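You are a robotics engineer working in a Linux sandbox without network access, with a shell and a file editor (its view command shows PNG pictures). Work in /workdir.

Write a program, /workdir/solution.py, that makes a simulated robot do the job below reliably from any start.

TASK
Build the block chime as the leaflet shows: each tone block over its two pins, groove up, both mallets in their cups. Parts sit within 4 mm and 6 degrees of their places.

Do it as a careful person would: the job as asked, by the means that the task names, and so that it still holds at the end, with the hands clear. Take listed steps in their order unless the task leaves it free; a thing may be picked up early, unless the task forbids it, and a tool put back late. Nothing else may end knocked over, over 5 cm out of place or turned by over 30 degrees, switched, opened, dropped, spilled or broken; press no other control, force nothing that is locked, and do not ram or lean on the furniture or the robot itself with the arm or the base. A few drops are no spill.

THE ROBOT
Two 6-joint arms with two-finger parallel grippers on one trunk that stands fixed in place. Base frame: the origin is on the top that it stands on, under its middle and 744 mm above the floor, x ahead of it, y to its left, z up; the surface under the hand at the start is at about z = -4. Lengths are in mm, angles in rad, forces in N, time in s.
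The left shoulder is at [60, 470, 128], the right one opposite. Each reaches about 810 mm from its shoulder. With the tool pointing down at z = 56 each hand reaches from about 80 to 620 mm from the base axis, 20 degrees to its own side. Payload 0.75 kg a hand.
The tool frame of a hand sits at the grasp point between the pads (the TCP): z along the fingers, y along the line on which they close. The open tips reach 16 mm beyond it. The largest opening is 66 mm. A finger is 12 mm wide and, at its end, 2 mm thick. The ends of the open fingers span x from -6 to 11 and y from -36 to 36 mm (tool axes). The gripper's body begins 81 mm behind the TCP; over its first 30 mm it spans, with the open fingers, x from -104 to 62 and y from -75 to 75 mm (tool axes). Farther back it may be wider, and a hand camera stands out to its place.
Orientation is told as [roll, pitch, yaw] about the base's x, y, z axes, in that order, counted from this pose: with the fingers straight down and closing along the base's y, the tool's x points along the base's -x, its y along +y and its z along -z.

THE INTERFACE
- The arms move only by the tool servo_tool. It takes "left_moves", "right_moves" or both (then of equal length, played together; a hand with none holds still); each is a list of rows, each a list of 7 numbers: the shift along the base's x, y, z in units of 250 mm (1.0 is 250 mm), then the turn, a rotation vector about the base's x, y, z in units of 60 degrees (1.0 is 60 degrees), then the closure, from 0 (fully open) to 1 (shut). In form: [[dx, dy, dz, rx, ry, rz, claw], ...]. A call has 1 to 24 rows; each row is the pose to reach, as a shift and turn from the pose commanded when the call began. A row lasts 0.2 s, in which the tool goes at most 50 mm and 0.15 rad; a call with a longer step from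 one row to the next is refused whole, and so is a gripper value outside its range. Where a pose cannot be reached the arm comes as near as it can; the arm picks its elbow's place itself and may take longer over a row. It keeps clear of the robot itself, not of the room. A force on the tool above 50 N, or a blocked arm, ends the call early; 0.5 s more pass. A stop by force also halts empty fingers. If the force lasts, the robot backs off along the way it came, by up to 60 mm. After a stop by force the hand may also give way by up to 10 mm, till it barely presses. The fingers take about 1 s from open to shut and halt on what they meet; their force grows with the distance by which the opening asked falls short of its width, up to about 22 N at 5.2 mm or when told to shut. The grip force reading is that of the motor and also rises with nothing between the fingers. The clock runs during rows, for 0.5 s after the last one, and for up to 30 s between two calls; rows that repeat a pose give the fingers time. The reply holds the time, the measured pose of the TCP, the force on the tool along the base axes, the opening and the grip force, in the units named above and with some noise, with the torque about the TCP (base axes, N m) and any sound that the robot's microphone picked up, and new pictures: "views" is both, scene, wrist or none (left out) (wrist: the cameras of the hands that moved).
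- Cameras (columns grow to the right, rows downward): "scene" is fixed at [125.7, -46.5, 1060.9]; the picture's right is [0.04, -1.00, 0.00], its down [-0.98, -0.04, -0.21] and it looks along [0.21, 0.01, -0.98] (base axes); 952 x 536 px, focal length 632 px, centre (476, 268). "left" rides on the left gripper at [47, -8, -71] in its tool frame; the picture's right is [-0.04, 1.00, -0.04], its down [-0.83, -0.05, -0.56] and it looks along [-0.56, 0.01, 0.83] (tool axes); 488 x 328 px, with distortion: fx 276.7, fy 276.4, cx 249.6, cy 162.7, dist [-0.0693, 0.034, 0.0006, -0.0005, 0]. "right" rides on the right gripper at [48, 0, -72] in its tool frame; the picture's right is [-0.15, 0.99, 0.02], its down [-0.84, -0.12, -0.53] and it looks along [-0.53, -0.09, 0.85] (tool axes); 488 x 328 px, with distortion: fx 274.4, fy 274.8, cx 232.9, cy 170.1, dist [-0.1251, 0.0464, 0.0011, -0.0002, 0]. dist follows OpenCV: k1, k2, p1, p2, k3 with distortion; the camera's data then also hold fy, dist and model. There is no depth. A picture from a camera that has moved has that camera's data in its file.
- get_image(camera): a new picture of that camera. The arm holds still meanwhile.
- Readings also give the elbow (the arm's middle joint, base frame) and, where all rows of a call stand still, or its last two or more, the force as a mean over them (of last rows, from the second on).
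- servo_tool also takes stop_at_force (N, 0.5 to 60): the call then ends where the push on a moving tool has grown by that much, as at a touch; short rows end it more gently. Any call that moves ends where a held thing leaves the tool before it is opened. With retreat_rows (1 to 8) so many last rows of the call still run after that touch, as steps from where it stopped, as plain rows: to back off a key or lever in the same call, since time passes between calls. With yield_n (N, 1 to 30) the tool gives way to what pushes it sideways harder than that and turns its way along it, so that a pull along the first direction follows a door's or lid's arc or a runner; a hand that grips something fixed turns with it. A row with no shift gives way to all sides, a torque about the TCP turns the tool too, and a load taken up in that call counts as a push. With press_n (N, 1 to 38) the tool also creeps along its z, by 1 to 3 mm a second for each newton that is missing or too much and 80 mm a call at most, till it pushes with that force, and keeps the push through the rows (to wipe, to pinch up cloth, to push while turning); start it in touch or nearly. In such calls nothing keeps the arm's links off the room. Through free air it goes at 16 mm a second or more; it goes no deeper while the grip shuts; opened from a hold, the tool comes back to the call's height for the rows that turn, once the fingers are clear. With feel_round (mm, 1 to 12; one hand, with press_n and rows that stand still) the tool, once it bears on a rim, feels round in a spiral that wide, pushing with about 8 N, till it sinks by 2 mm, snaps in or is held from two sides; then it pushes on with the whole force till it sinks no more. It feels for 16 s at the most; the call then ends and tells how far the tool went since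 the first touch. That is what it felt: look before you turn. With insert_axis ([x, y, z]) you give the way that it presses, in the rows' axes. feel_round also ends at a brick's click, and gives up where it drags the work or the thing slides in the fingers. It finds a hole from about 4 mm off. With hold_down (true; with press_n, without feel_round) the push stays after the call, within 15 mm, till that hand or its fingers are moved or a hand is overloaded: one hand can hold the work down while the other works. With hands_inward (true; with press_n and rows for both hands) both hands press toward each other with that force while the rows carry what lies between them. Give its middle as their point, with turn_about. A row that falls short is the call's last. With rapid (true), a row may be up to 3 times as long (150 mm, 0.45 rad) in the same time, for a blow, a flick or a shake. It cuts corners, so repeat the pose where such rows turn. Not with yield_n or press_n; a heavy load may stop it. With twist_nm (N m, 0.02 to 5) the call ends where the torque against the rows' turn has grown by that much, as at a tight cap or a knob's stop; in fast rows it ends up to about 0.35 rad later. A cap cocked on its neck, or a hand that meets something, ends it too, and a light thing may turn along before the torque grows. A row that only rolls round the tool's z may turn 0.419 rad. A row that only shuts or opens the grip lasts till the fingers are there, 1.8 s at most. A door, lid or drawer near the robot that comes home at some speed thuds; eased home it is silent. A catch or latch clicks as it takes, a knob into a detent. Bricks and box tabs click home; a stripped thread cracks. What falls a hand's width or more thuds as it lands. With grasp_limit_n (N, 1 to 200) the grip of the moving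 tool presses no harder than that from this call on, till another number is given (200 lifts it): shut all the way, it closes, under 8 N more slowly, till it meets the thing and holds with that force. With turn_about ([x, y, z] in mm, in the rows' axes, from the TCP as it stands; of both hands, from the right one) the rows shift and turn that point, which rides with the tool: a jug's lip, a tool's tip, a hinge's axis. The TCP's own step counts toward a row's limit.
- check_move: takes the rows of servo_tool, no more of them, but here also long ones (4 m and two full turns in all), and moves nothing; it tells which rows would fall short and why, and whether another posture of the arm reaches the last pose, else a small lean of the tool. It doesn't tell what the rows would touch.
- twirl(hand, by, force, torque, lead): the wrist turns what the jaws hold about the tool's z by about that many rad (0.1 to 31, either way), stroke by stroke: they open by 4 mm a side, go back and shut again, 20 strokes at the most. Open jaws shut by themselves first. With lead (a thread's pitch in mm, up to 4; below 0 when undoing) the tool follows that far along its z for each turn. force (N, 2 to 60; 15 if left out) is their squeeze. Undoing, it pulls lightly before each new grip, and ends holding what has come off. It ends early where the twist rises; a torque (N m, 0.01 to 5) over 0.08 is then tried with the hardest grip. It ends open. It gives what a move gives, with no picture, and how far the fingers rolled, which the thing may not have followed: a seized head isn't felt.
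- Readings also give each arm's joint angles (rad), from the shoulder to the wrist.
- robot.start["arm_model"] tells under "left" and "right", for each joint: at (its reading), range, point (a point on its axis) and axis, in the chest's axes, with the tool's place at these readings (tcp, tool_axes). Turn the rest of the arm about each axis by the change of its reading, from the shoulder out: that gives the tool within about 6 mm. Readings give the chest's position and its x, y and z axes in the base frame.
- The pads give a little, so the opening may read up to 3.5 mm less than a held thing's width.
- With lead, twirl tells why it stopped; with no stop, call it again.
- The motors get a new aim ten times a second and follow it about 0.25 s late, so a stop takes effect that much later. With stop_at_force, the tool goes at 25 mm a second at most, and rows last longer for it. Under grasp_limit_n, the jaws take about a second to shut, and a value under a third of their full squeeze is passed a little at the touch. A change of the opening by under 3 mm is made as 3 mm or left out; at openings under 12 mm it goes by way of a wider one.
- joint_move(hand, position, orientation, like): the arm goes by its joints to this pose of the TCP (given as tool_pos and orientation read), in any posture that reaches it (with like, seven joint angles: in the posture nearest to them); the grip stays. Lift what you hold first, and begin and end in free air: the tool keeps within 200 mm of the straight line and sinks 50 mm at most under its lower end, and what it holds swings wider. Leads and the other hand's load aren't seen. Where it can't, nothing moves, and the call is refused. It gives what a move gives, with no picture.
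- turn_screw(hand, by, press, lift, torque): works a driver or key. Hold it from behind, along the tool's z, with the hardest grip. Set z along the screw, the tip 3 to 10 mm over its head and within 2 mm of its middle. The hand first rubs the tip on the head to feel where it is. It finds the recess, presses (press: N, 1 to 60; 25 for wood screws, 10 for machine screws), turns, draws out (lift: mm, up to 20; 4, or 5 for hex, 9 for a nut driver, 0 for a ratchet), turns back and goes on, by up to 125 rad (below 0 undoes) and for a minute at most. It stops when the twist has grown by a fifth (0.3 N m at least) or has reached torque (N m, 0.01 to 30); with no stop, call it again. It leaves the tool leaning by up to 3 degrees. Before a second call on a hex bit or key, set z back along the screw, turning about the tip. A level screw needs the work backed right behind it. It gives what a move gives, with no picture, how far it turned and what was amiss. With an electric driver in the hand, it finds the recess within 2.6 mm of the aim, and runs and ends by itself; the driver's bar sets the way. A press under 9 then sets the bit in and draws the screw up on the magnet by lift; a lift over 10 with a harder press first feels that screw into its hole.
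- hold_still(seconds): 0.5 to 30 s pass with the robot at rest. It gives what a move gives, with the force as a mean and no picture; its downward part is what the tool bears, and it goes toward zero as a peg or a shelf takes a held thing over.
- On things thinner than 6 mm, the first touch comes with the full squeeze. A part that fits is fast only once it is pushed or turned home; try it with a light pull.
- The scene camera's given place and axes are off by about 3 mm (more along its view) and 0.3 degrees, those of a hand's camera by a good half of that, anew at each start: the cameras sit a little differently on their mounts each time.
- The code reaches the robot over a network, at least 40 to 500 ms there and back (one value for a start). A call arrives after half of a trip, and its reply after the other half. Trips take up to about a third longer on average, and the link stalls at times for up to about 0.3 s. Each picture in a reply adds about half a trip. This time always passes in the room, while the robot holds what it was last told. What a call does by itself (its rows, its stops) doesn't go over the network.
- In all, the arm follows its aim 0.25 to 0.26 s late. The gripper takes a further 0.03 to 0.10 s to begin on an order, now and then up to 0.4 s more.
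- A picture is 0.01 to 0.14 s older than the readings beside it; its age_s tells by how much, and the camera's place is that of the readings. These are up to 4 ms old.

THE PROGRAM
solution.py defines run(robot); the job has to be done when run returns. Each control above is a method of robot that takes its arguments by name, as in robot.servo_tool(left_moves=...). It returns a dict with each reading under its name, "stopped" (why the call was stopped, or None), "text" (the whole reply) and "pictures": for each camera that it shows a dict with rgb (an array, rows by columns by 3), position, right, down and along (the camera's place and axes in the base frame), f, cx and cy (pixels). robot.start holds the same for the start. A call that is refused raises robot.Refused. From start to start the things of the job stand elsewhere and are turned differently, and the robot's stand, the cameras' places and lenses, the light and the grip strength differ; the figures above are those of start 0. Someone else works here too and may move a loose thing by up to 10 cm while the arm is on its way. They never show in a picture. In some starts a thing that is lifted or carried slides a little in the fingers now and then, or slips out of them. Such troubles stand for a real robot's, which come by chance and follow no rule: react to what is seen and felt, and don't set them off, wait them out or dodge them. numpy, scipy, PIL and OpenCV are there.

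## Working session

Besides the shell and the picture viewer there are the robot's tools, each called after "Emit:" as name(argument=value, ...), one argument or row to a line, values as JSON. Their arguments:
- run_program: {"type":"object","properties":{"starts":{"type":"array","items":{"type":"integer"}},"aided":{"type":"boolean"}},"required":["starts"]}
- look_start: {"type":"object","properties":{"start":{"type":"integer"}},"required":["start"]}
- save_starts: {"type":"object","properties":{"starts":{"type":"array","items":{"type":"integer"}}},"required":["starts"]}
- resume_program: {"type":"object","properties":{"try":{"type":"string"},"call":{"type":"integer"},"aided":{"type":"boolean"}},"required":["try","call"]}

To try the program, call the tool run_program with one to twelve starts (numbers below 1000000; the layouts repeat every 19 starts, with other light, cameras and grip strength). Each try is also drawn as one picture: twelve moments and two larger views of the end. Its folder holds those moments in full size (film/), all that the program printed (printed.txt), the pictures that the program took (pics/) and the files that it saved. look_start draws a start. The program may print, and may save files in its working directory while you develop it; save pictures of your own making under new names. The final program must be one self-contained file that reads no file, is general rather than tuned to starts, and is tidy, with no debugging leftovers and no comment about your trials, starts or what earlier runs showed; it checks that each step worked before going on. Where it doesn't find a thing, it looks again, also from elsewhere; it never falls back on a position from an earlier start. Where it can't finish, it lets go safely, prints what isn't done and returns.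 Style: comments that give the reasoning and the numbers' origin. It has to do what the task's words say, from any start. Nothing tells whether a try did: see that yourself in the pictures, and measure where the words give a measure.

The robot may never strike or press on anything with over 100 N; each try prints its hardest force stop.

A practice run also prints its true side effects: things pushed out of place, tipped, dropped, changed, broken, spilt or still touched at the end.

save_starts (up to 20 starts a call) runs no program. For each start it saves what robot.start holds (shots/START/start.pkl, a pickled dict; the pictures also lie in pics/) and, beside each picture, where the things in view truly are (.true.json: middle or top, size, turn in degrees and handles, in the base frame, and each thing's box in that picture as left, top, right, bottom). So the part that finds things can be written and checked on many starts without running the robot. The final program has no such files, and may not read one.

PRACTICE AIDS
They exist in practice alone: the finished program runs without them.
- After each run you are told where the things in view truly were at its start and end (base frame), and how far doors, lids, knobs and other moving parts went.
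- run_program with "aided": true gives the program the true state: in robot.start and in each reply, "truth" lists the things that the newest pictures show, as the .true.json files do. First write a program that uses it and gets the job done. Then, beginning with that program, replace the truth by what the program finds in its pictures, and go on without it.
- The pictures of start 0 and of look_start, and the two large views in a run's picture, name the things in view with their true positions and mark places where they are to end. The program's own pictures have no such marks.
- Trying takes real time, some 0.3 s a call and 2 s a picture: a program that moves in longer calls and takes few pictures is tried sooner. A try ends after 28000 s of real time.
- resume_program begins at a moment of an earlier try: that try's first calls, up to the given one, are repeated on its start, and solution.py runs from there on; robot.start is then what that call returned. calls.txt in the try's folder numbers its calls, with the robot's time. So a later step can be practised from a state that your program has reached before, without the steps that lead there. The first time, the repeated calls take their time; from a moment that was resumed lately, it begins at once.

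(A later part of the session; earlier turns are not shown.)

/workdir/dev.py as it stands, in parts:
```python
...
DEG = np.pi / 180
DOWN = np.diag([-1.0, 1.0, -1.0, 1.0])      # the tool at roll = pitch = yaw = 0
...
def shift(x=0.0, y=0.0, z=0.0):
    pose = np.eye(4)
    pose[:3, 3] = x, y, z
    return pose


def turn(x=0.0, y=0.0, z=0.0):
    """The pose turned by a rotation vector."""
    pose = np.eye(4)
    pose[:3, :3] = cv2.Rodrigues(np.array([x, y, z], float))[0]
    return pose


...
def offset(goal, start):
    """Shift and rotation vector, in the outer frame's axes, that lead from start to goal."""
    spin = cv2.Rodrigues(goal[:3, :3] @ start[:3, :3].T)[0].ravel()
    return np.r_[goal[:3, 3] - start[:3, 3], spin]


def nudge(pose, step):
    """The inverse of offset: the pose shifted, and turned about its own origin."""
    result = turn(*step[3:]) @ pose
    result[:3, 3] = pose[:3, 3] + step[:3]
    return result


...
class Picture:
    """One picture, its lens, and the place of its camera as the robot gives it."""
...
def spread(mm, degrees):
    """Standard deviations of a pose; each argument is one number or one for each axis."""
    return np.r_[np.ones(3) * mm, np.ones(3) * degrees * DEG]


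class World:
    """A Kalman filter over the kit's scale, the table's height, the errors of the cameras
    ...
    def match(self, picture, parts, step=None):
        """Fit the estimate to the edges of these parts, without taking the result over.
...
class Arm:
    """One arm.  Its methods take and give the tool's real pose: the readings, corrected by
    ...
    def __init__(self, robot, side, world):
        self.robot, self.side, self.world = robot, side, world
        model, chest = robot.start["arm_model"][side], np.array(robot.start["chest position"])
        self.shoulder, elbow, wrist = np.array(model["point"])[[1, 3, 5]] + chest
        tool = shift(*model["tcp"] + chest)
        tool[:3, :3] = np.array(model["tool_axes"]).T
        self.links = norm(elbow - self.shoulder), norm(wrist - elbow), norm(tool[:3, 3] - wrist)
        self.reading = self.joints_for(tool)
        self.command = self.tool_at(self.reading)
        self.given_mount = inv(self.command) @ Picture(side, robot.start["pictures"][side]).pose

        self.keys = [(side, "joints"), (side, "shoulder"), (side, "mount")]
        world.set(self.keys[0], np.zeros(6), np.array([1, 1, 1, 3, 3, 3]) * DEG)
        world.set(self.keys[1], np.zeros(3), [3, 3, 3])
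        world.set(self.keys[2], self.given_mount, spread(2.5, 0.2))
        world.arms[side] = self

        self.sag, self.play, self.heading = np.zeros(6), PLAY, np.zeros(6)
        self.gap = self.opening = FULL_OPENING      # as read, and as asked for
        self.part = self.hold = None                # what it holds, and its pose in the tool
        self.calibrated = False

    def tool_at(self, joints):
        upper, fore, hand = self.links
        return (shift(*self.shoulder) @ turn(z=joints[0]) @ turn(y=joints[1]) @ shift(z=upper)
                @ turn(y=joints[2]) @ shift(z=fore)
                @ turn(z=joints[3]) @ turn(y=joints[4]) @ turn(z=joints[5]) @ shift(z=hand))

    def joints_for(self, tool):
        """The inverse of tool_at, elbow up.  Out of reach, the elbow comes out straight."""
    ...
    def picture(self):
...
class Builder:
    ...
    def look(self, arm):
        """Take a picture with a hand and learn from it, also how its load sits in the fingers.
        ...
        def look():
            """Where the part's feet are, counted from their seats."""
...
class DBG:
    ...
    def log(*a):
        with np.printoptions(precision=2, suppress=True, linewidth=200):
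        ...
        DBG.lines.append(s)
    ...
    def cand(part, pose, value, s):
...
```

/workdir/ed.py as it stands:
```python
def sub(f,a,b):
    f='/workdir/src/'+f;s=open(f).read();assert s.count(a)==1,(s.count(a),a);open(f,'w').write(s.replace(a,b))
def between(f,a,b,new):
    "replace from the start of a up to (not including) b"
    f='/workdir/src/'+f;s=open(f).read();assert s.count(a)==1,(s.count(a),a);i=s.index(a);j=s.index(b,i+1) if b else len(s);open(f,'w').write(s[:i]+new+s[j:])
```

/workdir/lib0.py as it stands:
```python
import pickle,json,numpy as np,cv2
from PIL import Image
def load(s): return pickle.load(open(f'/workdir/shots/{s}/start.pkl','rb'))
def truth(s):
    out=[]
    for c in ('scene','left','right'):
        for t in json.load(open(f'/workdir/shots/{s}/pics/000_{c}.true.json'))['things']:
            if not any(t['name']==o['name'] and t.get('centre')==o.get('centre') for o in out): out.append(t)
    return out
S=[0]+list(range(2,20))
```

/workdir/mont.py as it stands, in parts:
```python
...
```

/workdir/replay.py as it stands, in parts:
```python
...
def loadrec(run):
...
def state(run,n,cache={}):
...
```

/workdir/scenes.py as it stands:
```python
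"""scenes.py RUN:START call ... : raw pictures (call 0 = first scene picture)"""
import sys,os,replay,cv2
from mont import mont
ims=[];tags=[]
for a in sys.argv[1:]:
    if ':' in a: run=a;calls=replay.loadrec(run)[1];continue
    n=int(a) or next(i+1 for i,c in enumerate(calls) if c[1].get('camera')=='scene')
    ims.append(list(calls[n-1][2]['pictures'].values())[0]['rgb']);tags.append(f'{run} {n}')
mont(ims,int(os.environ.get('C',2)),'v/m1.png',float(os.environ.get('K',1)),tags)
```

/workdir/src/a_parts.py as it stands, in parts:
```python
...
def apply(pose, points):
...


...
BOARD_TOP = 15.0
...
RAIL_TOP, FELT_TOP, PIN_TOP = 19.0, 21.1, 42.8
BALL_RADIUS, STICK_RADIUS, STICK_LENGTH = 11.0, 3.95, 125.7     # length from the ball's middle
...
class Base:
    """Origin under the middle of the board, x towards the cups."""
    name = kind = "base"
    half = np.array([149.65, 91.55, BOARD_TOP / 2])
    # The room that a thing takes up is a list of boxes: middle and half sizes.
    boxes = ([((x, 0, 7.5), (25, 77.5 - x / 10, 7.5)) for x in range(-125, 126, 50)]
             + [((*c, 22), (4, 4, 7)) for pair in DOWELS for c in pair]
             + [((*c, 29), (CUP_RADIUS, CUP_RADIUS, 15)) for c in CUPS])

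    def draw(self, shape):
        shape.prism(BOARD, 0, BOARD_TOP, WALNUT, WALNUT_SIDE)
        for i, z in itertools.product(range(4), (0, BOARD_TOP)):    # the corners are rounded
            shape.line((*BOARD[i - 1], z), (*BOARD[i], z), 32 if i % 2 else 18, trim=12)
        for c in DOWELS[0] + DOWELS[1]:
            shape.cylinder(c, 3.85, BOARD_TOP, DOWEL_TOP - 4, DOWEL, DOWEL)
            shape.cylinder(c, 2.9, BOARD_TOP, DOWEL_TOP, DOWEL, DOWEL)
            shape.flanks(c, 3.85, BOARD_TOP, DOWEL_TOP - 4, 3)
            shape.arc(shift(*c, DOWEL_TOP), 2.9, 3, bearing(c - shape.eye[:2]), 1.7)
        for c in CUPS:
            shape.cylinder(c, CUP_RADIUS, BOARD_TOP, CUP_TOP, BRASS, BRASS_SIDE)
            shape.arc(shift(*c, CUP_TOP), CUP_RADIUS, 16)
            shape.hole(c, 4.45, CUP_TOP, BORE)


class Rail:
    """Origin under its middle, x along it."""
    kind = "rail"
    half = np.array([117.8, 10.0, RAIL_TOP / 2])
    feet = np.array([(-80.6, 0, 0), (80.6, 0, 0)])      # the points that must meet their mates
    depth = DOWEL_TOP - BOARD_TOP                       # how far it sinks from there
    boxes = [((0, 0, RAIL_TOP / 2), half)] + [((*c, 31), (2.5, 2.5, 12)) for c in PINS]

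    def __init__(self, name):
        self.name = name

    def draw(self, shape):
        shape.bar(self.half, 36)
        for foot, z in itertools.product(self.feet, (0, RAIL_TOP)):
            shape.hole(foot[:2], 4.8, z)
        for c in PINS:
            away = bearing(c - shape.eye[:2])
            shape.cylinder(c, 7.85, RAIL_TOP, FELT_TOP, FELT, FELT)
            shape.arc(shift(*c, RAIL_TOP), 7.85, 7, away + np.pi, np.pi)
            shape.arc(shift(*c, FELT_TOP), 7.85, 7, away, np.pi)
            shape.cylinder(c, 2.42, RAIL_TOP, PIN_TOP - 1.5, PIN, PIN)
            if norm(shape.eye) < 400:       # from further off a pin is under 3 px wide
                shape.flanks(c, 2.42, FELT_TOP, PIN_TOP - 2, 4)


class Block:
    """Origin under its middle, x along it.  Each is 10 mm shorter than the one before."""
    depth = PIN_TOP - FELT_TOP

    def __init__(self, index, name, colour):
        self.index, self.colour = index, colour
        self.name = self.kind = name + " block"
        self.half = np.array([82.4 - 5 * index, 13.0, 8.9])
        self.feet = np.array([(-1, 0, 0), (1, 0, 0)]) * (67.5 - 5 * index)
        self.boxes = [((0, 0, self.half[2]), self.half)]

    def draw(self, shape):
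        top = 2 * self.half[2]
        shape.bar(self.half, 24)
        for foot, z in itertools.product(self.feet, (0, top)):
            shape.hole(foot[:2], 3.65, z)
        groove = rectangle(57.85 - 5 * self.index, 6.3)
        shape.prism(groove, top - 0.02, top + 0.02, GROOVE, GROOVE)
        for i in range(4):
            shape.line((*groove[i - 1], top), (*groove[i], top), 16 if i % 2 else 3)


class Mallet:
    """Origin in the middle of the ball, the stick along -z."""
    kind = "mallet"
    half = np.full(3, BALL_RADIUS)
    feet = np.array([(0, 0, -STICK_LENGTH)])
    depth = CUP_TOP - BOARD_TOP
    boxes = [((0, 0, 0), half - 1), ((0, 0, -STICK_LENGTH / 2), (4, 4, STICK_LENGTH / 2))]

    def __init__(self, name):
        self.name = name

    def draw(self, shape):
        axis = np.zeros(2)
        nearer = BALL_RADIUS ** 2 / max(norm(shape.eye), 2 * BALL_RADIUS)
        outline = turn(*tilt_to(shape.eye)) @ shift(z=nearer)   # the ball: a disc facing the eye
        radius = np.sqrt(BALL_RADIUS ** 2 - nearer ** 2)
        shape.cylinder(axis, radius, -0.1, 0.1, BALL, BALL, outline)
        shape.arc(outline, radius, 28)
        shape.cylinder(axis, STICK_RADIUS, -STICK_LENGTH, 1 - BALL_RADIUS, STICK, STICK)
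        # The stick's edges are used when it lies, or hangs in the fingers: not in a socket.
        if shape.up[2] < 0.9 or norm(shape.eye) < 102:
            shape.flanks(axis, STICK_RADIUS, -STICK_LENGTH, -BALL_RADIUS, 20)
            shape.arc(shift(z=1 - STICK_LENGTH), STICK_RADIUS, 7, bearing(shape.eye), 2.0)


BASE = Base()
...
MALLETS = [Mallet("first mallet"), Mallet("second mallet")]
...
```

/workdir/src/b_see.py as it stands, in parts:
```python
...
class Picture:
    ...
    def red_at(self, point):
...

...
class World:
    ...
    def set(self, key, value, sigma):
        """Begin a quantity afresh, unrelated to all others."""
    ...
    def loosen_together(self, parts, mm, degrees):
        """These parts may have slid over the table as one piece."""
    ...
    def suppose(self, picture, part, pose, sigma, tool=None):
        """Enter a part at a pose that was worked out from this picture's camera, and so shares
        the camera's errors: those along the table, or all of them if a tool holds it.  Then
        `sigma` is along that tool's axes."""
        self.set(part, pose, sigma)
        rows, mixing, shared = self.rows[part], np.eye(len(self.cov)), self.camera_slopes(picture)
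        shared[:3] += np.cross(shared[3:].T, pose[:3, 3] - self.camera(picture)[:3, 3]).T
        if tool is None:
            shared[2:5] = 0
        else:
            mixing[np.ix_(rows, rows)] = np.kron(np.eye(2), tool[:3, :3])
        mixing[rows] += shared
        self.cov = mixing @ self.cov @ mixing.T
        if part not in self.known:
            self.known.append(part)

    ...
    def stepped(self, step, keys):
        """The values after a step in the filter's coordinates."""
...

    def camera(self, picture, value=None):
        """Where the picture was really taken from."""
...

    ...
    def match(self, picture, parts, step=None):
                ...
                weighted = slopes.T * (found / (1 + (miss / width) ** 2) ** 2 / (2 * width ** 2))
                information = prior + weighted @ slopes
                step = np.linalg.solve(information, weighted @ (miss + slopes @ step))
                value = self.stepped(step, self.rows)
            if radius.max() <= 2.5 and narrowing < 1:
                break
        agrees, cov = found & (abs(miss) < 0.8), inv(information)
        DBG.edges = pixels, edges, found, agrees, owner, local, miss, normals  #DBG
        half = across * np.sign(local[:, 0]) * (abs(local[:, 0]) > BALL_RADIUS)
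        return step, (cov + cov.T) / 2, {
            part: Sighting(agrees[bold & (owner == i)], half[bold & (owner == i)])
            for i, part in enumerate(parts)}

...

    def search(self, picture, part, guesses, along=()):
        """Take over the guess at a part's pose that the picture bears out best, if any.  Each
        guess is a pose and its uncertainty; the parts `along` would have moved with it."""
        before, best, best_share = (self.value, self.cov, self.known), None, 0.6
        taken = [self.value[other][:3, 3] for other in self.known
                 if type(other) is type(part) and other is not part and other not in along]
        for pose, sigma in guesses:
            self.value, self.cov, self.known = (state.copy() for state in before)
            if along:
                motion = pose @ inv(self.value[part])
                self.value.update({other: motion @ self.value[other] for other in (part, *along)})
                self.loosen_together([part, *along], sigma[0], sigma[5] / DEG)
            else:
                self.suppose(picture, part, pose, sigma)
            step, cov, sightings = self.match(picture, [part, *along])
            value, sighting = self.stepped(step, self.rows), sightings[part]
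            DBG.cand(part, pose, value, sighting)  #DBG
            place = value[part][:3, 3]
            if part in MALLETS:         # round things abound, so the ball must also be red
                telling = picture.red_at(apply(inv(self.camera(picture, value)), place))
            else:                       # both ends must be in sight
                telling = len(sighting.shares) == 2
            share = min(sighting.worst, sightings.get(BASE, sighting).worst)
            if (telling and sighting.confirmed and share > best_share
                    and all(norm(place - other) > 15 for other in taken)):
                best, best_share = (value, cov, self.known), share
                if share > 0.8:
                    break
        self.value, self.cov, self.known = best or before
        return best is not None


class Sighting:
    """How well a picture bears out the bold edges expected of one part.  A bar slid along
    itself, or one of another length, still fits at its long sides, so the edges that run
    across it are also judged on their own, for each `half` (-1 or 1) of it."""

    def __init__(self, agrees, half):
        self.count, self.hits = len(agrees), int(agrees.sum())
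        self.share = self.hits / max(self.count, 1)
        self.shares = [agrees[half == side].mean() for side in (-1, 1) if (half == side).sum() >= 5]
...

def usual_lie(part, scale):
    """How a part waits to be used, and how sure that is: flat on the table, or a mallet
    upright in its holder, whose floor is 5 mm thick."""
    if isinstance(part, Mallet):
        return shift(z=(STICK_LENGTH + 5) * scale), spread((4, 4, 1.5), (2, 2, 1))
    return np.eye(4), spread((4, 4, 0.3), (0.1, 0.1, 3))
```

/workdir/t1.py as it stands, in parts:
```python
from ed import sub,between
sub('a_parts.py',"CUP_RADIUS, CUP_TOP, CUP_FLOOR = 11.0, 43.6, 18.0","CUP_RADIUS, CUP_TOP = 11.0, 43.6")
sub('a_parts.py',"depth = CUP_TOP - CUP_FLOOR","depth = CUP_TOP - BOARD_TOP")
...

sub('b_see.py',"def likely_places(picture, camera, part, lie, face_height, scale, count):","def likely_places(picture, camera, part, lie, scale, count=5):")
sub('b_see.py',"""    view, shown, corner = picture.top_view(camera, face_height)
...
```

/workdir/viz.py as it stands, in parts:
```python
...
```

```bash
cd /workdir && export OMP_NUM_THREADS=1 && cat > t2.py <<'E'
import replay,numpy as np,dev
from dev import *
np.set_printoptions(precision=3,suppress=True,linewidth=200)
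start,calls,moves=replay.loadrec('012:6')
for n in (155,156,157,158,159):
    nm,kw,r=calls[n-1];print(n,nm,len(kw.get('right_moves',[])),{k:v for k,v in r.items() if k in('time_s','right_tool_pos','right_joint angles','right_orientation')},{k:(v['position'],v.get('age_s')) for k,v in r.get('pictures',{}).items()})
for m in moves:
    if 154<=m[7]<=158: print(m[7],'aim',m[3],'sag',m[4],'\n   read',m[6],'cmd',m[8])
for n in (157,159):
    b,p=replay.state('012:6',n);print(n,b.arms[0].reading,b.world.value['right','joints']/DEG)
for run in ('012:0','012:3','012:5','012:15','012:6'):
    mv=replay.loadrec(run)[2];s=np.array([m[4] for m in mv if m[0]=='right']);print(run,'sag 2%',np.percentile(s,2,0),'50%',np.median(s,0),'98%',np.percentile(s,98,0))
E
python t2.py
```

```text
155 servo_tool 5 {'time_s': 272.3, 'right_tool_pos': [426.9, -41.3, 89.2], 'right_orientation': [0.049, 0.082, -3.1], 'right_joint angles': [0.895, 0.822, 0.0, 0.749, -0.094, 1.553, -2.285]} {}
156 servo_tool 5 {'time_s': 274.0, 'right_tool_pos': [453.9, -63.5, 155.3], 'right_orientation': [0.045, 0.082, -3.103], 'right_joint angles': [0.833, 0.923, 0.0, 0.333, -0.094, 1.857, -2.374]} {}
157 get_image 0 {} {'right': (array([490.4, -58.4, 228.9]), 0.035)}
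158 servo_tool 4 {'time_s': 276.2, 'right_tool_pos': [413.0, -39.5, 133.8], 'right_orientation': [0.047, 0.079, -3.098], 'right_joint angles': [0.916, 0.796, 0.0, 0.649, -0.091, 1.681, -2.279]} {}
159 get_image 0 {} {'right': (array([450. , -33.9, 207.6]), 0.037)}
155 aim [ 0.897  1.012  0.565 -0.093  1.545 -2.279] sag [ 0.002 -0.034  0.03  -0.007 -0.041  0.001] 
   read [ 0.896  1.019  0.552 -0.094  1.553 -2.285] cmd [ 0.896  0.961  0.59  -0.099  1.505 -2.279]
156 aim [ 0.833  1.049  0.275 -0.088  1.789 -2.369] sag [ 0.002 -0.039  0.039 -0.006 -0.047  0.005] 
   read [ 0.832  1.122  0.132 -0.094  1.861 -2.374] cmd [ 0.833  1.027  0.309 -0.093  1.743 -2.365]
158 aim [ 0.911  0.988  0.458 -0.093  1.676 -2.279] sag [ 0.003 -0.053  0.053 -0.002 -0.061  0.009] 
   read [ 0.916  0.99   0.458 -0.091  1.679 -2.278] cmd [ 0.916  0.918  0.517 -0.094  1.614 -2.268]
157 [ 0.833  1.117  0.144 -0.096  1.853 -2.373] [ 0.474  0.041 -0.119 -1.026 -3.56   1.833]
159 [ 0.916  0.993  0.453 -0.093  1.681 -2.278] [ 0.478  0.037 -0.118 -1.037 -3.565  1.828]
012:0 sag 2% [-0.025 -0.049 -0.011 -0.023 -0.094 -0.028] 50% [-0.008 -0.009  0.025  0.014 -0.03  -0.009] 98% [0.009 0.02  0.079 0.027 0.001 0.027]
012:3 sag 2% [-0.004 -0.015 -0.038 -0.021 -0.014 -0.005] 50% [ 0.003 -0.003 -0.013 -0.008  0.002  0.006] 98% [0.016 0.006 0.002 0.004 0.023 0.029]
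012:5 sag 2% [-0.009 -0.015 -0.023 -0.018 -0.036 -0.024] 50% [-0.001 -0.003 -0.011 -0.002  0.002  0.001] 98% [0.009 0.007 0.009 0.024 0.015 0.024]
012:15 sag 2% [-0.007 -0.016 -0.029 -0.02  -0.017 -0.012] 50% [ 0.002 -0.003 -0.015 -0.002  0.004  0.003] 98% [0.013 0.018 0.001 0.016 0.018 0.029]
012:6 sag 2% [-0.004 -0.039 -0.046 -0.02  -0.048 -0.007] 50% [ 0.002 -0.002 -0.01  -0.003  0.     0.002] 98% [0.013 0.008 0.038 0.01  0.027 0.02 ]
```

```bash
cd /workdir && export OMP_NUM_THREADS=1 && grep pushed runs/012*/log.txt | tr -s ' ' | cut -c6-120; cat > t2.py <<'E'
import replay,numpy as np,dev,collections,re
from dev import *
np.set_printoptions(precision=1,suppress=True,linewidth=200)
for run in ('012:0','012:6','012:3'):
    start,calls,moves=replay.loadrec(run)
    class R: pass
    R.start=start;a=Arm(R,'right',World())
    rows=[(m[7],*offset(a.tool_at(m[8]),a.tool_at(m[6]))/spread(1,1)) for m in moves if m[0]=='right' and not m[1]]
    rows=np.array(rows);print(run)
    for ch in np.array_split(rows,8): print('  ',ch[0,0],np.median(ch[:,1:],0))
    c=collections.Counter(re.sub(r'[-\d.]+','#',l)[:150] for n,k,r in calls if n=='servo_tool' for l in r['text'].splitlines() if not re.match(r'(left|right|time|chest)',l))
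    print(c)
print(start['arm_model']['right']['range'],a.links)
print(calls[10][2]['text'])
E
python t2.py
```

```text
012_start18/log.txt:[31] pushed 70 89 [ 3.97 -0.57 0.01 -0.01 -0.01 -0.12]
012_start18/log.txt:[45] pushed 131 166 [-2.19 0.14 0.01 0. -0. 0.41]
012_start6/log.txt:[157] pushed 89 322 [-5.5 1.82 -0. 0. 0. 0.16]
012_start6/log.txt:[159] pushed 158 235 [ 5.68 -1.09 0. 0. 0. -0.22]
012:0
   2.0 [ 0.7  1.   0.8  0.1 -0.8 -0.1]
   67.0 [ 0.7  0.4 -1.7  0.2 -0.6  0.1]
   122.0 [ 0.5 -0.4  3.6  1.5  0.2  0. ]
   205.0 [ 0.6 -0.2  0.5  1.  -1.9 -0. ]
   255.0 [ 0.8 -0.6 -0.5  1.4  0.2  0.1]
   332.0 [  2.3  -3.4 -11.7   1.4   0.3   0.2]
   429.0 [  2.3  -2.7 -10.2   1.4   0.2  -0.2]
   537.0 [ 0.8 -2.4 -9.8  0.8  0.1 -0.2]
Counter({'stopped in row # (right hand): the held thing left the tool; the commanded pose is now the measured one': 1, 'stopped in row # (left hand): the held thing left the tool; the commanded pose is now the measured one': 1})
012:6
   2.0 [-0.3  0.7  0.6 -0.2 -0.7  0. ]
   47.0 [ 3.   2.8  3.2 -0.  -1.5  0.1]
   80.0 [ 2.2  3.   1.3 -0.  -1.5  0.1]
   115.0 [ 1.2  3.4  5.4  1.4 -0.6  0. ]
   148.0 [ 1.3  2.7  2.   0.5  0.  -0. ]
   231.0 [ 3.2  1.3  4.   0.2 -0.4 -0. ]
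   271.0 [ 2.   2.1  8.9  0.6 -0.5 -0. ]
   304.0 [ 1.9  1.7  1.8  0.2 -0.1  0. ]
Counter()
012:3
   2.0 [ 2.6  1.8  4.   0.2 -1.4 -0. ]
   44.0 [ 1.6  3.4  0.   0.3 -1.  -0.1]
   89.0 [ 2.6  1.8  4.6  0.4 -0.1 -0. ]
   110.0 [ 1.9  2.7  3.9  0.3 -0.1  0.1]
   196.0 [ 2.2  2.9  4.4  0.5 -0.6 -0. ]
   272.0 [ 2.5  2.4  4.4  0.2 -0.4 -0. ]
   308.0 [ 1.9  2.1  4.2  0.1 -0.4 -0.1]
   347.0 [ 0.   0.2  2.5 -0.4 -0.9 -0.1]
Counter()
[[-3.05433, 3.05433], [-1.81514, 1.22173], [0.0, 0.0], [0.03491, 3.10669], [-3.05433, 3.05433], [-1.8326, 2.19911], [-3.05433, 3.05433]] (np.float64(305.84419235944296), np.float64(299.98509962996496), np.float64(199.72115561452176))
time_s: 43.5
left_tool_pos: [329.1, 500.5, 281.0]
left_orientation: [-0.019, 0.005, 0.0]
left_wrist_force: [4.5, 0.5, 3.0]
left_mean force: [4.72, 0.16, 2.82]
left_moment: [0.05, 0.01, 0.01]
left_finger_gap: 66.1
left_grasp_force: 0.0
left_joint angles: [-0.126, -0.274, 0.0, 1.684, 0.017, 1.738, -0.124]
left_elbow: [36.1, 466.9, 433.0]
right_tool_pos: [289.2, -206.6, 173.9]
right_orientation: [0.051, -0.351, 0.806]
right_wrist_force: [3.3, 4.2, 1.3]
right_mean force: [3.52, 4.34, 1.31]
right_moment: [-0.08, 0.14, 0.0]
right_finger_gap: 66.1
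right_grasp_force: 0.0
right_joint angles: [0.831, -0.23, 0.0, 2.046, 0.049, 0.977, -0.003]
right_elbow: [53.0, -477.9, 434.0]
right joints allow a turn about the tool's z of: [2.967, -2.967]
chest position: [-0.0, -0.0, 128.1]
chest axes: [[1.0, 0.0, 0.0], [0.0, 1.0, 0.0], [0.0, 0.0, 1.0]]
```

```bash
cd /workdir && export OMP_NUM_THREADS=1 && cat > t2.py <<'E'
import replay,numpy as np,dev,collections,re
from dev import *
np.set_printoptions(precision=3,suppress=True,linewidth=200)
start,calls,moves=replay.loadrec('012:6')
for n in (155,156,158): print(n,calls[n-1][2]['right_wrist_force'],calls[n-1][2]['right_moment'],calls[n-1][2]['right_elbow'],calls[n-1][2]['chest position'])
print(np.array(calls[155][1]['right_moves'])[:,:3]*250)
class R: pass
R.start=start;a=Arm(R,'right',World())
for n in (151,157,159):
    r=calls[n-2][2];ro,pi,ya=r['right_orientation'];T=shift(*r['right_tool_pos'])@turn(z=ya)@turn(y=pi)@turn(x=ro)@DOWN
    C=Picture('right',calls[n-1][2]['pictures']['right']).pose
    q=np.array(r['right_joint angles'])[[0,1,3,4,5,6]]+(0,.1955,-.1955,0,0,0)
    print(n,offset(C@inv(a.given_mount),T)/spread(1,1),offset(a.tool_at(q),T)/spread(1,1),a.joints_for(T)-q)
start,calls,moves=replay.loadrec('012:0')
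for i,(n,k,r) in enumerate(calls):
    if n=='servo_tool' and r['stopped']:
        s='right' if 'right_moves' in k else 'left'
        for j in range(i-1,i+4):
            if calls[j][0]=='servo_tool' and s+'_moves' in calls[j][1]: print(j+1,calls[j][2]['time_s'],np.array(calls[j][1][s+'_moves'])[-1,:3]*250,calls[j][2][s+'_tool_pos'],calls[j][2][s+'_finger_gap'],calls[j][2]['stopped'])
E
python t2.py
```

```text
155 [-0.3, 0.3, -3.3] [0.09, -0.09, 0.05] [223.0, -267.0, 288.0] [-0.1, 0.2, 127.9]
156 [-5.8, -6.9, -1.9] [0.08, -0.15, -0.02] [244.9, -265.9, 260.9] [-0.1, 0.2, 127.9]
158 [1.1, 2.1, -2.7] [-0.08, 0.16, 0.0] [216.1, -267.2, 295.1] [-0.1, 0.2, 127.9]
[[  8.04   -8.513  21.639]
 [ 16.023 -16.657  24.452]
 [ 24.086 -24.695  46.444]
 [ 24.086 -24.695  46.444]
 [ 24.086 -24.695  46.444]]
151 [ 0.525 -0.178 -0.164 -0.145 -0.14  -0.043] [-0.22   0.573  0.585 -0.039 -0.114  0.018] [-0.002 -0.001  0.003  0.002 -0.002 -0.001]
157 [ 0.124  0.038 -0.569 -0.041 -0.105  0.007] [-0.081  0.291  0.322  0.077 -0.083  0.052] [-0.001  0.003 -0.006  0.     0.004  0.   ]
159 [ 0.383  0.145 -0.222 -0.077 -0.065  0.028] [0.188 0.208 0.297 0.022 0.001 0.055] [ 0.    -0.002  0.004 -0.    -0.002  0.001]
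25 61.8 [ 221.558 -172.499   49.574] [285.6, -28.6, 102.9] 0.0 stopped in row 4 (right hand): the held thing left the tool; the commanded pose is now the measured one
26 63.0 [0. 0. 0.] [285.3, -29.0, 103.0] 8.0 None
27 64.1 [ 1.499  4.228 64.276] [288.5, -24.1, 155.8] 8.0 None
456 565.4 [0. 0. 0.] [558.5, 213.7, 17.1] 26.3 None
457 567.2 [ 3.005 -2.438 54.718] [558.1, 214.2, 50.4] 0.0 stopped in row 3 (left hand): the held thing left the tool; the commanded pose is now the measured one
459 569.4 [0. 0. 0.] [557.6, 213.2, 50.5] 8.0 None
460 570.5 [ 1.558 -1.765 70.016] [560.3, 211.7, 105.7] 8.0 None
```

```bash
cd /workdir && export OMP_NUM_THREADS=1 && cat > t2.py <<'E'
import replay,numpy as np,dev,collections,re
from dev import *
np.set_printoptions(precision=2,suppress=True,linewidth=200)
start,calls,moves=replay.loadrec('012:0')
class R: pass
R.start=start;a=Arm(R,'right',World())
ms=[m for m in moves if m[0]=='right']
z=np.array([offset(a.tool_at(m[8]),a.tool_at(m[6]))[2] for m in ms])
i=next(i for i in range(len(ms)) if ms[i][7]>255 and np.median(z[i:i+7])<-7)
for m in ms[i-5:i+8]:
    c=calls[m[7]-1]
    print(m[7],len(c[1]['right_moves']),a.tool_at(m[6])[:3,3],offset(a.tool_at(m[8]),a.tool_at(m[6]))/spread(1,1),m[5][1:3],'elbow cmd',round(m[8][2],2),'read',round(m[6][2],2))
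E
python t2.py
```

```text
332 2 [ 454.3 -121.5   82.2] [ 0.5   0.39 12.05  2.07 -0.57 -0.2 ] [-1.  1.] elbow cmd 0.88 read 0.86
334 2 [ 454.3 -121.5   82.2] [ 1.43  0.1  11.39  2.   -0.87  0.08] [-1.  1.] elbow cmd 0.88 read 0.86
336 5 [ 454.9 -121.5   73.2] [-0.17 -0.99 -5.48  0.74  0.74  0.04] [1. 1.] elbow cmd 0.9 read 0.89
338 2 [ 454.8 -122.1   63. ] [ 0.09 -0.47 -3.52  0.93  0.59 -0.24] [1. 1.] elbow cmd 0.91 read 0.9
339 2 [ 455.2 -120.8   57.4] [-0.82 -1.27 -6.11  0.8   0.72 -0.19] [1. 1.] elbow cmd 0.93 read 0.91
341 5 [ 456.6 -119.3  101. ] [-0.1  -0.22 15.5   2.24 -0.78  0.26] [-1. -1.] elbow cmd 0.82 read 0.8
342 6 [ 406.2 -124.2  170.6] [-3.91 -2.9   7.2   1.49  0.1  -0.04] [-1.  1.] elbow cmd 0.93 read 0.9
344 5 [ 465.4 -120.1  145.5] [ 0.11 -1.81 -1.87  1.02  0.62  0.05] [ 1. -1.] elbow cmd 0.61 read 0.58
389 10 [  31.7 -293.4  140.3] [-1.76 -1.38 -9.79  1.21  0.49  0.24] [1. 1.] elbow cmd 2.06 read 2.02
391 6 [  66.3 -320.2   61.7] [  2.75  -5.44 -19.51   1.43   0.27   0.16] [1. 1.] elbow cmd 2.36 read 2.3
393 2 [  70.6 -323.9   45.4] [  1.75  -5.68 -19.04   1.38   0.15   0.15] [1. 1.] elbow cmd 2.39 read 2.33
394 2 [  70.5 -325.    42.1] [  1.81  -6.02 -19.45   1.31   0.24   0.1 ] [1. 1.] elbow cmd 2.4 read 2.34
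395 2 [  70.8 -325.2   39.2] [  2.01  -5.13 -18.92   1.5    0.31   0.14] [1. 1.] elbow cmd 2.4 read 2.35
```

```bash
cd /workdir && export OMP_NUM_THREADS=1 && cat > t2.py <<'E'
import replay,numpy as np,dev,collections,re
from dev import *
np.set_printoptions(precision=2,suppress=True,linewidth=200)
c=collections.Counter()
for run in ('012:0','012:6','012:18','012:15'):
    start,calls,moves=replay.loadrec(run)
    c.update((re.sub(r'[-\d.]+','#',l)[:190]) for n,k,r in calls if n=='servo_tool' for l in r['text'].splitlines())
for k,v in c.items():
    if v<100: print(v,k)
start,calls,moves=replay.loadrec('012:0')
class R: pass
R.start=start;a=Arm(R,'right',World());cmd=a.command
for i,(n,k,r) in enumerate(calls):
    if n=='servo_tool' and 'right_moves' in k:
        rows=[nudge(cmd,np.array(x[:6])*np.repeat([250,60*DEG],3)) for x in k['right_moves']];cmd=rows[-1]
        ro,pi,ya=r['right_orientation'];T=shift(*r['right_tool_pos'])@turn(z=ya)@turn(y=pi)@turn(x=ro)@DOWN
        if r['stopped']: cmd=T
        if 343<=i+1<=391: print(i+1,r['time_s'],len(rows),T[:3,3],offset(cmd,T)/spread(1,1),'min elbow',min(a.joints_for(x)[2] for x in rows).round(2),a.joints_for(cmd))
E
python t2.py;  W=150 ./lg 012:0 344 391 'check|look'
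```

```text
1 stopped in row # (right hand): the held thing left the tool; the commanded pose is now the measured one
1 right hand out of reach, approached as far as the arm can: row # (row #: the arm would meet the robot's body; short by # mm and # rad)
1 stopped in row # (left hand): the held thing left the tool; the commanded pose is now the measured one
1 left hand out of reach, approached as far as the arm can: row # (row #: the arm is stretched; short by # mm and # rad)
1 left hand out of reach, approached as far as the arm can: row # (row #: joint # at its end (# is at the shoulder); short by # mm and # rad)
344 477.0 5 [ 465.4 -120.1  145.5] [ 0.11 -1.81 -1.87  1.02  0.62  0.05] min elbow 0.61 [0.69 0.89 0.61 0.06 1.66 0.68]
388 485.9 24 [  61.8 -232.5  198.5] [-1.1  -3.66 -4.66  1.68  0.63 -0.09] min elbow 0.27 [ 1.69 -0.01  1.75 -0.15  1.71  2.34]
389 488.5 10 [  31.7 -293.4  140.3] [-1.76 -1.38 -9.79  1.21  0.49  0.24] min elbow 1.79 [ 1.92 -0.07  2.06 -0.16  1.56  2.73]
391 490.1 6 [  66.3 -320.2   61.7] [  2.75  -5.44 -19.51   1.43   0.27   0.16] min elbow 2.14 [ 1.81 -0.01  2.36 -0.24  1.18  2.74]
[345] PLACED green block (456.9,-117.6,38.6 y5.4 t0.4) [0.65 1.31 0.73 0.65 1.35 0.18] True
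[387] PICK blue block right (76.8,-317.0,0.0 y140.8 t0.0) cost 5.26 grasp (7.0,-0.0,21.0 y180.0 t26.0) open 40.97
[387] travel right (32.7,-281.0,141.0 y-39.2 t26.0) room 18.00 ends 30.00 30.00 3 200.00
[390] travel right (71.4,-312.6,53.1 y-39.2 t26.0) room 13.92 ends 30.00 25.92 1 53.09
```

```bash
cd /workdir && export OMP_NUM_THREADS=1 && cat > e1.py <<'E'
from ed import *
sub('b_see.py','''        the camera's errors: those along the table, or all of them if a tool holds it.  Then
        `sigma` is along that tool's axes."""''','''        the camera's errors.  If a tool holds it, `sigma` is along that tool's axes; if not,
        its height is known, and the errors slide it along the line of sight."""''')
between('b_see.py','''        shared[:3] += np.cross(shared[3:].T''','''        else:
            mixing''','''        sight = pose[:3, 3] - self.camera(picture)[:3, 3]
        shared[:3] += np.cross(shared[3:].T, sight).T
        if tool is None:
            rise = -shared[2]
            rise[self.rows["scale"]] += pose[2, 3] / self.scale
            shared[:3] += np.outer(sight / min(sight[2], -20), rise)
            shared[3:5] = 0
''')
sub('b_see.py','''        half = across * np.sign(local[:, 0]) * (abs(local[:, 0]) > BALL_RADIUS)
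        return step, (cov + cov.T) / 2, {
            part: Sighting(agrees[bold & (owner == i)], half[bold & (owner == i)])''','''        inner = np.array([part.ends_from for part in parts])[owner]
        end = across * np.sign(local[:, 0]) * (abs(local[:, 0]) > inner)
        return step, (cov + cov.T) / 2, {
            part: Sighting(agrees[bold & (owner == i)], end[bold & (owner == i)])''')
sub('a_parts.py','''    half = np.array([149.65, 91.55, BOARD_TOP / 2])
''','''    half = np.array([149.65, 91.55, BOARD_TOP / 2])
    ends_from = 110     # edges beyond this x, to either side, are those that mark its ends
''')
sub('a_parts.py','''    half = np.array([117.8, 10.0, RAIL_TOP / 2])
''','''    half = np.array([117.8, 10.0, RAIL_TOP / 2])
    ends_from = 72
''')
sub('a_parts.py','''    depth = PIN_TOP - FELT_TOP
''','''    ends_from = 20
    depth = PIN_TOP - FELT_TOP
''')
sub('a_parts.py','''    half = np.full(3, BALL_RADIUS)
''','''    half = np.full(3, BALL_RADIUS)
    ends_from = np.inf
''')
between('b_see.py','''    def search(self''','''def usual_lie''','''    def search(self, picture, part, guesses, along=()):
        """Take over the guess at a part's pose that the picture bears out best.  Each guess is
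        a pose and its uncertainty; the parts `along` would have moved with it.  Gives whether
        the part was found and, if not, the places that would be worth a better look."""
        before, best, best_share, leads = (self.value, self.cov, self.known), None, 0.6, []
        taken = [self.value[other][:3, 3] for other in self.known
                 if other is not part and other not in along]
        for pose, sigma in guesses:
            self.value, self.cov, self.known = (state.copy() for state in before)
            if along:
                motion = pose @ inv(self.value[part])
                self.value.update({other: motion @ self.value[other] for other in (part, *along)})
                self.loosen_together([part, *along], sigma[0], sigma[5] / DEG)
            else:
                self.suppose(picture, part, pose, sigma)
            step, cov, sightings = self.match(picture, [part, *along])
            value, sighting = self.stepped(step, self.rows), sightings[part]
            DBG.cand(part, pose, value, sighting)  #DBG
            place = value[part][:3, 3]
            share = min(sighting.worst, sightings.get(BASE, sighting).worst)
            if (share <= best_share or not sighting.confirmed
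                    or any(norm(place - other) < 18 for other in taken)):
                continue
            if part in MALLETS:                 # round things abound: the ball must also be red
                if picture.red_at(apply(inv(self.camera(picture, value)), place)):
                    best, best_share = (value, cov, self.known), share
            elif len(sighting.shares) == 2:     # both ends are in sight
                best, best_share = (value, cov, self.known), share
            elif share > 0.8:
                leads.append(place[:2])
            if best_share > 0.8:
                break
        self.value, self.cov, self.known = best or before
        return (True, []) if best else (False, leads)


class Sighting:
    """How well a picture bears out the bold edges expected of one part.  A bar slid along
    itself, or one of another length, still fits at its long sides, so the edges that run
    across it are also judged on their own, for each `end` (-1 or 1) of it."""

    def __init__(self, agrees, end):
        self.count, self.hits = len(agrees), int(agrees.sum())
        self.share = self.hits / max(self.count, 1)
        self.shares = [agrees[end == side].mean() for side in (-1, 1) if (end == side).sum() >= 5]
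        self.worst = min([self.share] + self.shares)
        self.fits = self.worst >= 0.45
        self.confirmed = self.fits and self.hits >= 15
        self.refuted = self.worst < 0.35 and self.count >= 20


''')
E
python e1.py; W=170 ./lg 012:18 20 200 'move|cand' | head -60
```

```text
[21] look left bas:79/91![1.0, 0.31] 1ra:10/10 ora:50/50 gre:119/119 pur:119/119 2ra:1/25![0.0] red:2/4
[21] travel left (331.4,129.1,220.0 y-51.5 t0.0) room 18.00 ends 30.00 30.00 1 220.00
[23] look left bas:77/83 1ra:72/76 ora:84/100![1.0, 0.0] gre:116/116 pur:49/49 2ra:86/123[0.64, 0.55] red:7/7
[23] travel left (128.9,340.7,220.0 y-61.9 t0.0) room 18.00 ends 30.00 30.00 3 220.00
[25] look left bas:140/159![1.0, 0.33] 1ra:92/104 ora:19/19 gre:118/120 pur:119/119 2ra:36/62[0.88, 0.45] red:11/14[0.6] yel:50/66
[25] travel left (175.0,333.0,220.0 y-49.9 t0.0) room 18.00 ends 30.00 30.00 1 220.00
[27] look left bas:140/157![1.0, 0.38] 1ra:59/61 ora:116/119 gre:119/119 pur:119/119 red:2/2
[27] travel left (330.0,500.0,280.0 y0.0 t0.0) room 18.00 ends 30.00 30.00 3 280.00
[28] travel right (513.0,-195.6,220.0 y31.2 t0.0) room 18.00 ends 30.00 30.00 3 281.39
[31] pushed 70 89 [ 3.97 -0.57 0.01 -0.01 -0.01 -0.12]
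[31] look right bas:38/39 ora:5/5 gre:46/46
[31] travel right (280.0,-680.0,280.0 y-40.1 t0.0) room 18.00 ends 30.00 30.00 3 280.00
[33] travel left (129.2,338.4,220.0 y-62.2 t0.0) room 18.00 ends 30.00 30.00 3 277.67
[35] look left bas:106/151[1.0, 0.5] 1ra:95/104 ora:7/7 gre:118/120 pur:119/119 2ra:39/63[0.88, 0.47] red:10/13 yel:47/50
[35] travel left (173.2,331.1,220.0 y-50.8 t0.0) room 18.00 ends 30.00 30.00 1 220.00
[37] look left bas:124/158![1.0, 0.38] 1ra:68/71 ora:111/116[1.0, 0.7] gre:119/119 pur:119/119 red:2/3
[37] travel left (330.0,500.0,280.0 y0.0 t0.0) room 18.00 ends 30.00 30.00 3 280.00
[38] travel right (510.3,-197.9,220.0 y31.1 t0.0) room 18.00 ends 30.00 30.00 3 282.94
[41] look right bas:35/37 ora:12/12 gre:45/45
[41] travel right (288.9,-181.7,220.0 y51.5 t0.0) room 18.00 ends 30.00 30.00 3 220.00
[43] look right bas:101/165 1ra:73/73 ora:111/116 gre:95/95 pur:9/9 2ra:100/124 red:8/8
[43] travel right (447.8,-170.3,220.0 y37.7 t0.0) room 18.00 ends 30.00 30.00 3 220.00
[45] pushed 131 166 [-2.19 0.14 0.01 0. -0. 0.41]
[45] look right bas:45/46 1ra:18/18 gre:72/75 pur:31/31
[45] travel right (141.3,-193.3,220.0 y73.6 t0.0) room 18.00 ends 30.00 30.00 3 220.00
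[47] look right bas:42/43 1ra:111/115 ora:61/63 gre:105/105 pur:112/112 2ra:97/136[0.76, 0.48]
[47] travel right (274.1,-335.1,220.0 y32.2 t0.0) room 18.00 ends 30.00 30.00 3 224.31
[49] look right bas:119/120 1ra:2/8! 2ra:94/110 red:112/112 yel:106/106
[49] travel right (438.4,-323.8,220.0 y21.1 t0.0) room 18.00 ends 30.00 30.00 3 222.54
[51] look right bas:48/51 red:50/50
[51] travel right (126.4,-356.8,220.0 y59.4 t0.0) room 18.00 ends 30.00 30.00 3 220.00
[53] look right bas:92/92 1ra:110/118 ora:13/13 gre:34/35 pur:38/41 2ra:79/112[0.74, 0.48] red:2/6! yel:37/49[0.55]
[53] travel right (264.0,-470.0,220.0 y-0.0 t0.0) room 18.00 ends 30.00 30.00 3 225.14
[55] look right bas:35/35 red:46/47 yel:120/120 1ma:24/27 2ma:6/28!
[55] travel right (434.0,-470.0,220.0 y-0.0 t0.0) room 18.00 ends 30.00 30.00 3 220.41
[57] look right bas:62/62 red:54/54 yel:1/1
[57] travel right (280.0,-680.0,280.0 y-40.1 t0.0) room 18.00 ends 30.00 30.00 3 280.00
[58] travel left (294.9,95.9,220.0 y-57.9 t0.0) room 18.00 ends 30.00 30.00 3 278.47
[61] look left bas:95/114![1.0, 0.38] 1ra:85/85 ora:120/120 gre:96/96 pur:45/45 2ra:55/89[0.46] red:9/9 yel:29/29
[61] travel left (437.8,100.8,220.0 y-44.3 t0.0) room 18.00 ends 30.00 30.00 3 220.00
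[63] look left bas:68/68 1ra:72/72 ora:94/94 gre:57/57
[63] travel left (145.0,104.3,220.0 y-76.9 t0.0) room 18.00 ends 30.00 30.00 3 220.00
[65] look left bas:69/86![0.31] 1ra:105/106 gre:118/118 pur:110/110 2ra:68/104![0.74, 0.43] red:22/24 yel:90/92 1ma:6/7
[65] travel left (282.4,255.8,220.0 y-43.9 t0.0) room 18.00 ends 30.00 30.00 3 226.59
[67] look left bas:56/56 ora:119/119 gre:104/104 pur:119/119 2ra:28/60![0.32]
[67] travel left (443.2,243.6,220.0 y-30.6 t0.0) room 18.00 ends 30.00 30.00 3 221.50
[69] look left bas:26/26 ora:116/116 gre:93/93 pur:1/1
[69] travel left (136.3,271.6,220.0 y-68.9 t0.0) room 18.00 ends 30.00 30.00 3 220.00
[71] look left bas:130/147![1.0, 0.33] 1ra:100/108 gre:62/62 pur:42/42 2ra:43/73[0.7, 0.5] red:12/14 yel:42/67 blu:92/92
[71] SETBACK the base was not found
[73] travel left (330.0,500.0,280.0 y0.0 t0.0) room 18.00 ends 30.00 30.00 3 280.00
[75] look scene bas:199/203 1ra:115/116 ora:119/119 gre:118/118 pur:120/120 2ra:50/114![0.24, 0.53] red:66/116![0.0, 1.0] yel:55/120![1.0, 0.08] 1ma:0/28! 2ma:0/26! blu:8
[75] END calls 75 pics 28 real s 216.64 cpu 72.93
```

```bash
cd /workdir && export OMP_NUM_THREADS=1 && cat > t2.py <<'E'
import re,glob,numpy as np
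from lib0 import load,truth,S
rows=[]
for f in glob.glob('runs/012*/log.txt'):
    L=open(f).read().splitlines()
    for a,b in zip(L,L[1:]):
        if 'feet' in b and 'look' in a:
            e=[(n,int(h),int(c)) for n,h,c in re.findall(r'(\w+):(\d+)/(\d+)',a)]
            held=[l for l in L[:L.index(a)] if 'PICK' in l][-1].split('PICK ')[1].replace('first ','1').replace('second ','2')[:3]
            e=[x for x in e if x[0]!=held];rows.append((sum(x[2] for x in e),sum(x[1] for x in e),held,f[9:16],a[:6]))
rows.sort();print(len(rows),rows[:25]);print(sorted(rows,key=lambda r:r[1]/max(r[0],1))[:12])
seen=set()
for s in S:
    for t in truth(s):
        if t['name'] not in seen and not any(k in t['name'] for k in('block','rail','chime')): seen.add(t['name']);print(s,t['name'],t['centre'],t['size'])
E
python t2.py
```

```text
211 [(6, 6, '2ra', 'start3/', '[61]  '), (6, 6, '2ra', 'start3/', '[65]  '), (8, 8, '2ra', 'start3/', '[67]  '), (8, 8, '2ra', 'start5/', '[70]  '), (8, 8, '2ra', 'start6/', '[50]  '), (9, 9, '1ra', 'start6/', '[90]  '), (10, 10, '1ra', 'start15', '[69]  '), (10, 10, '1ra', 'start6/', '[88]  '), (10, 10, '2ra', 'start6/', '[57]  '), (10, 10, '2ra', 'start6/', '[59]  '), (11, 9, 'red', 'start6/', '[149] '), (11, 10, 'red', 'start6/', '[141] '), (11, 10, 'red', 'start6/', '[146] '), (11, 11, '1ra', 'start15', '[71]  '), (12, 12, '1ra', 'start3/', '[37]  '), (13, 13, '2ra', 'start5/', '[61]  '), (13, 13, '2ra', 'start5/', '[68]  '), (13, 13, 'red', 'start6/', '[151] '), (15, 14, '1ra', 'start3/', '[35]  '), (15, 15, '1ra', 'start6/', '[81]  '), (16, 16, '1ra', 'start3/', '[28]  '), (16, 16, '1ra', 'start5/', '[39]  '), (17, 17, '1ra', 'start0/', '[95]  '), (21, 20, 'red', 'start15', '[153] '), (22, 22, '2ra', 'start15', '[111] ')]
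[(11, 9, 'red', 'start6/', '[149] '), (34, 28, '2ra', 'start6/', '[48]  '), (11, 10, 'red', 'start6/', '[141] '), (11, 10, 'red', 'start6/', '[146] '), (242, 222, 'gre', 'start3/', '[257] '), (25, 23, '2ra', 'start0/', '[51]  '), (26, 24, '2ra', 'start0/', '[53]  '), (27, 25, '2ra', 'start0/', '[55]  '), (55, 51, '2ra', 'start0/', '[42]  '), (285, 265, 'yel', 'start0/', '[251] '), (15, 14, '1ra', 'start3/', '[35]  '), (30, 28, '1ra', 'start15', '[65]  ')]
0 mallet [287.0, -331.0, 72.0] [23.0, 23.0, 142.0]
0 slim dark foil packet [245.0, 303.0, 6.0] [145.0, 49.0, 20.0]
0 slim copper foil packet [414.0, 320.0, 6.0] [145.0, 49.0, 20.0]
0 leaflet [659.0, -94.0, 120.0] [394.0, 181.0, 249.0]
0 slim silver foil packet [237.0, 383.0, 6.0] [145.0, 49.0, 20.0]
2 press base [382.0, 461.0, 93.0] [220.0, 110.0, 197.0]
2 press beam [267.0, 456.0, 6.0] [202.0, 48.0, 23.0]
2 white collar [189.0, 422.0, 2.0] [26.0, 26.0, 16.0]
```

```bash
cd /workdir && export OMP_NUM_THREADS=1 && ls runs/012_start18 runs/012_start18/film && K=0.8 python scenes.py 012:18 0 012:0 0
```

```text
runs/012_start18:
calls.txt
film
film.png
log.txt
pics
printed.txt
rec.pkl
solution.py

runs/012_start18/film:
00_0s.png
01_15s.png
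02_49s.png
03_71s.png
04_86s.png
05_110s.png
06_126s.png
07_151s.png
08_169s.png
09_207s.png
10_231s.png
11_251s.png
```

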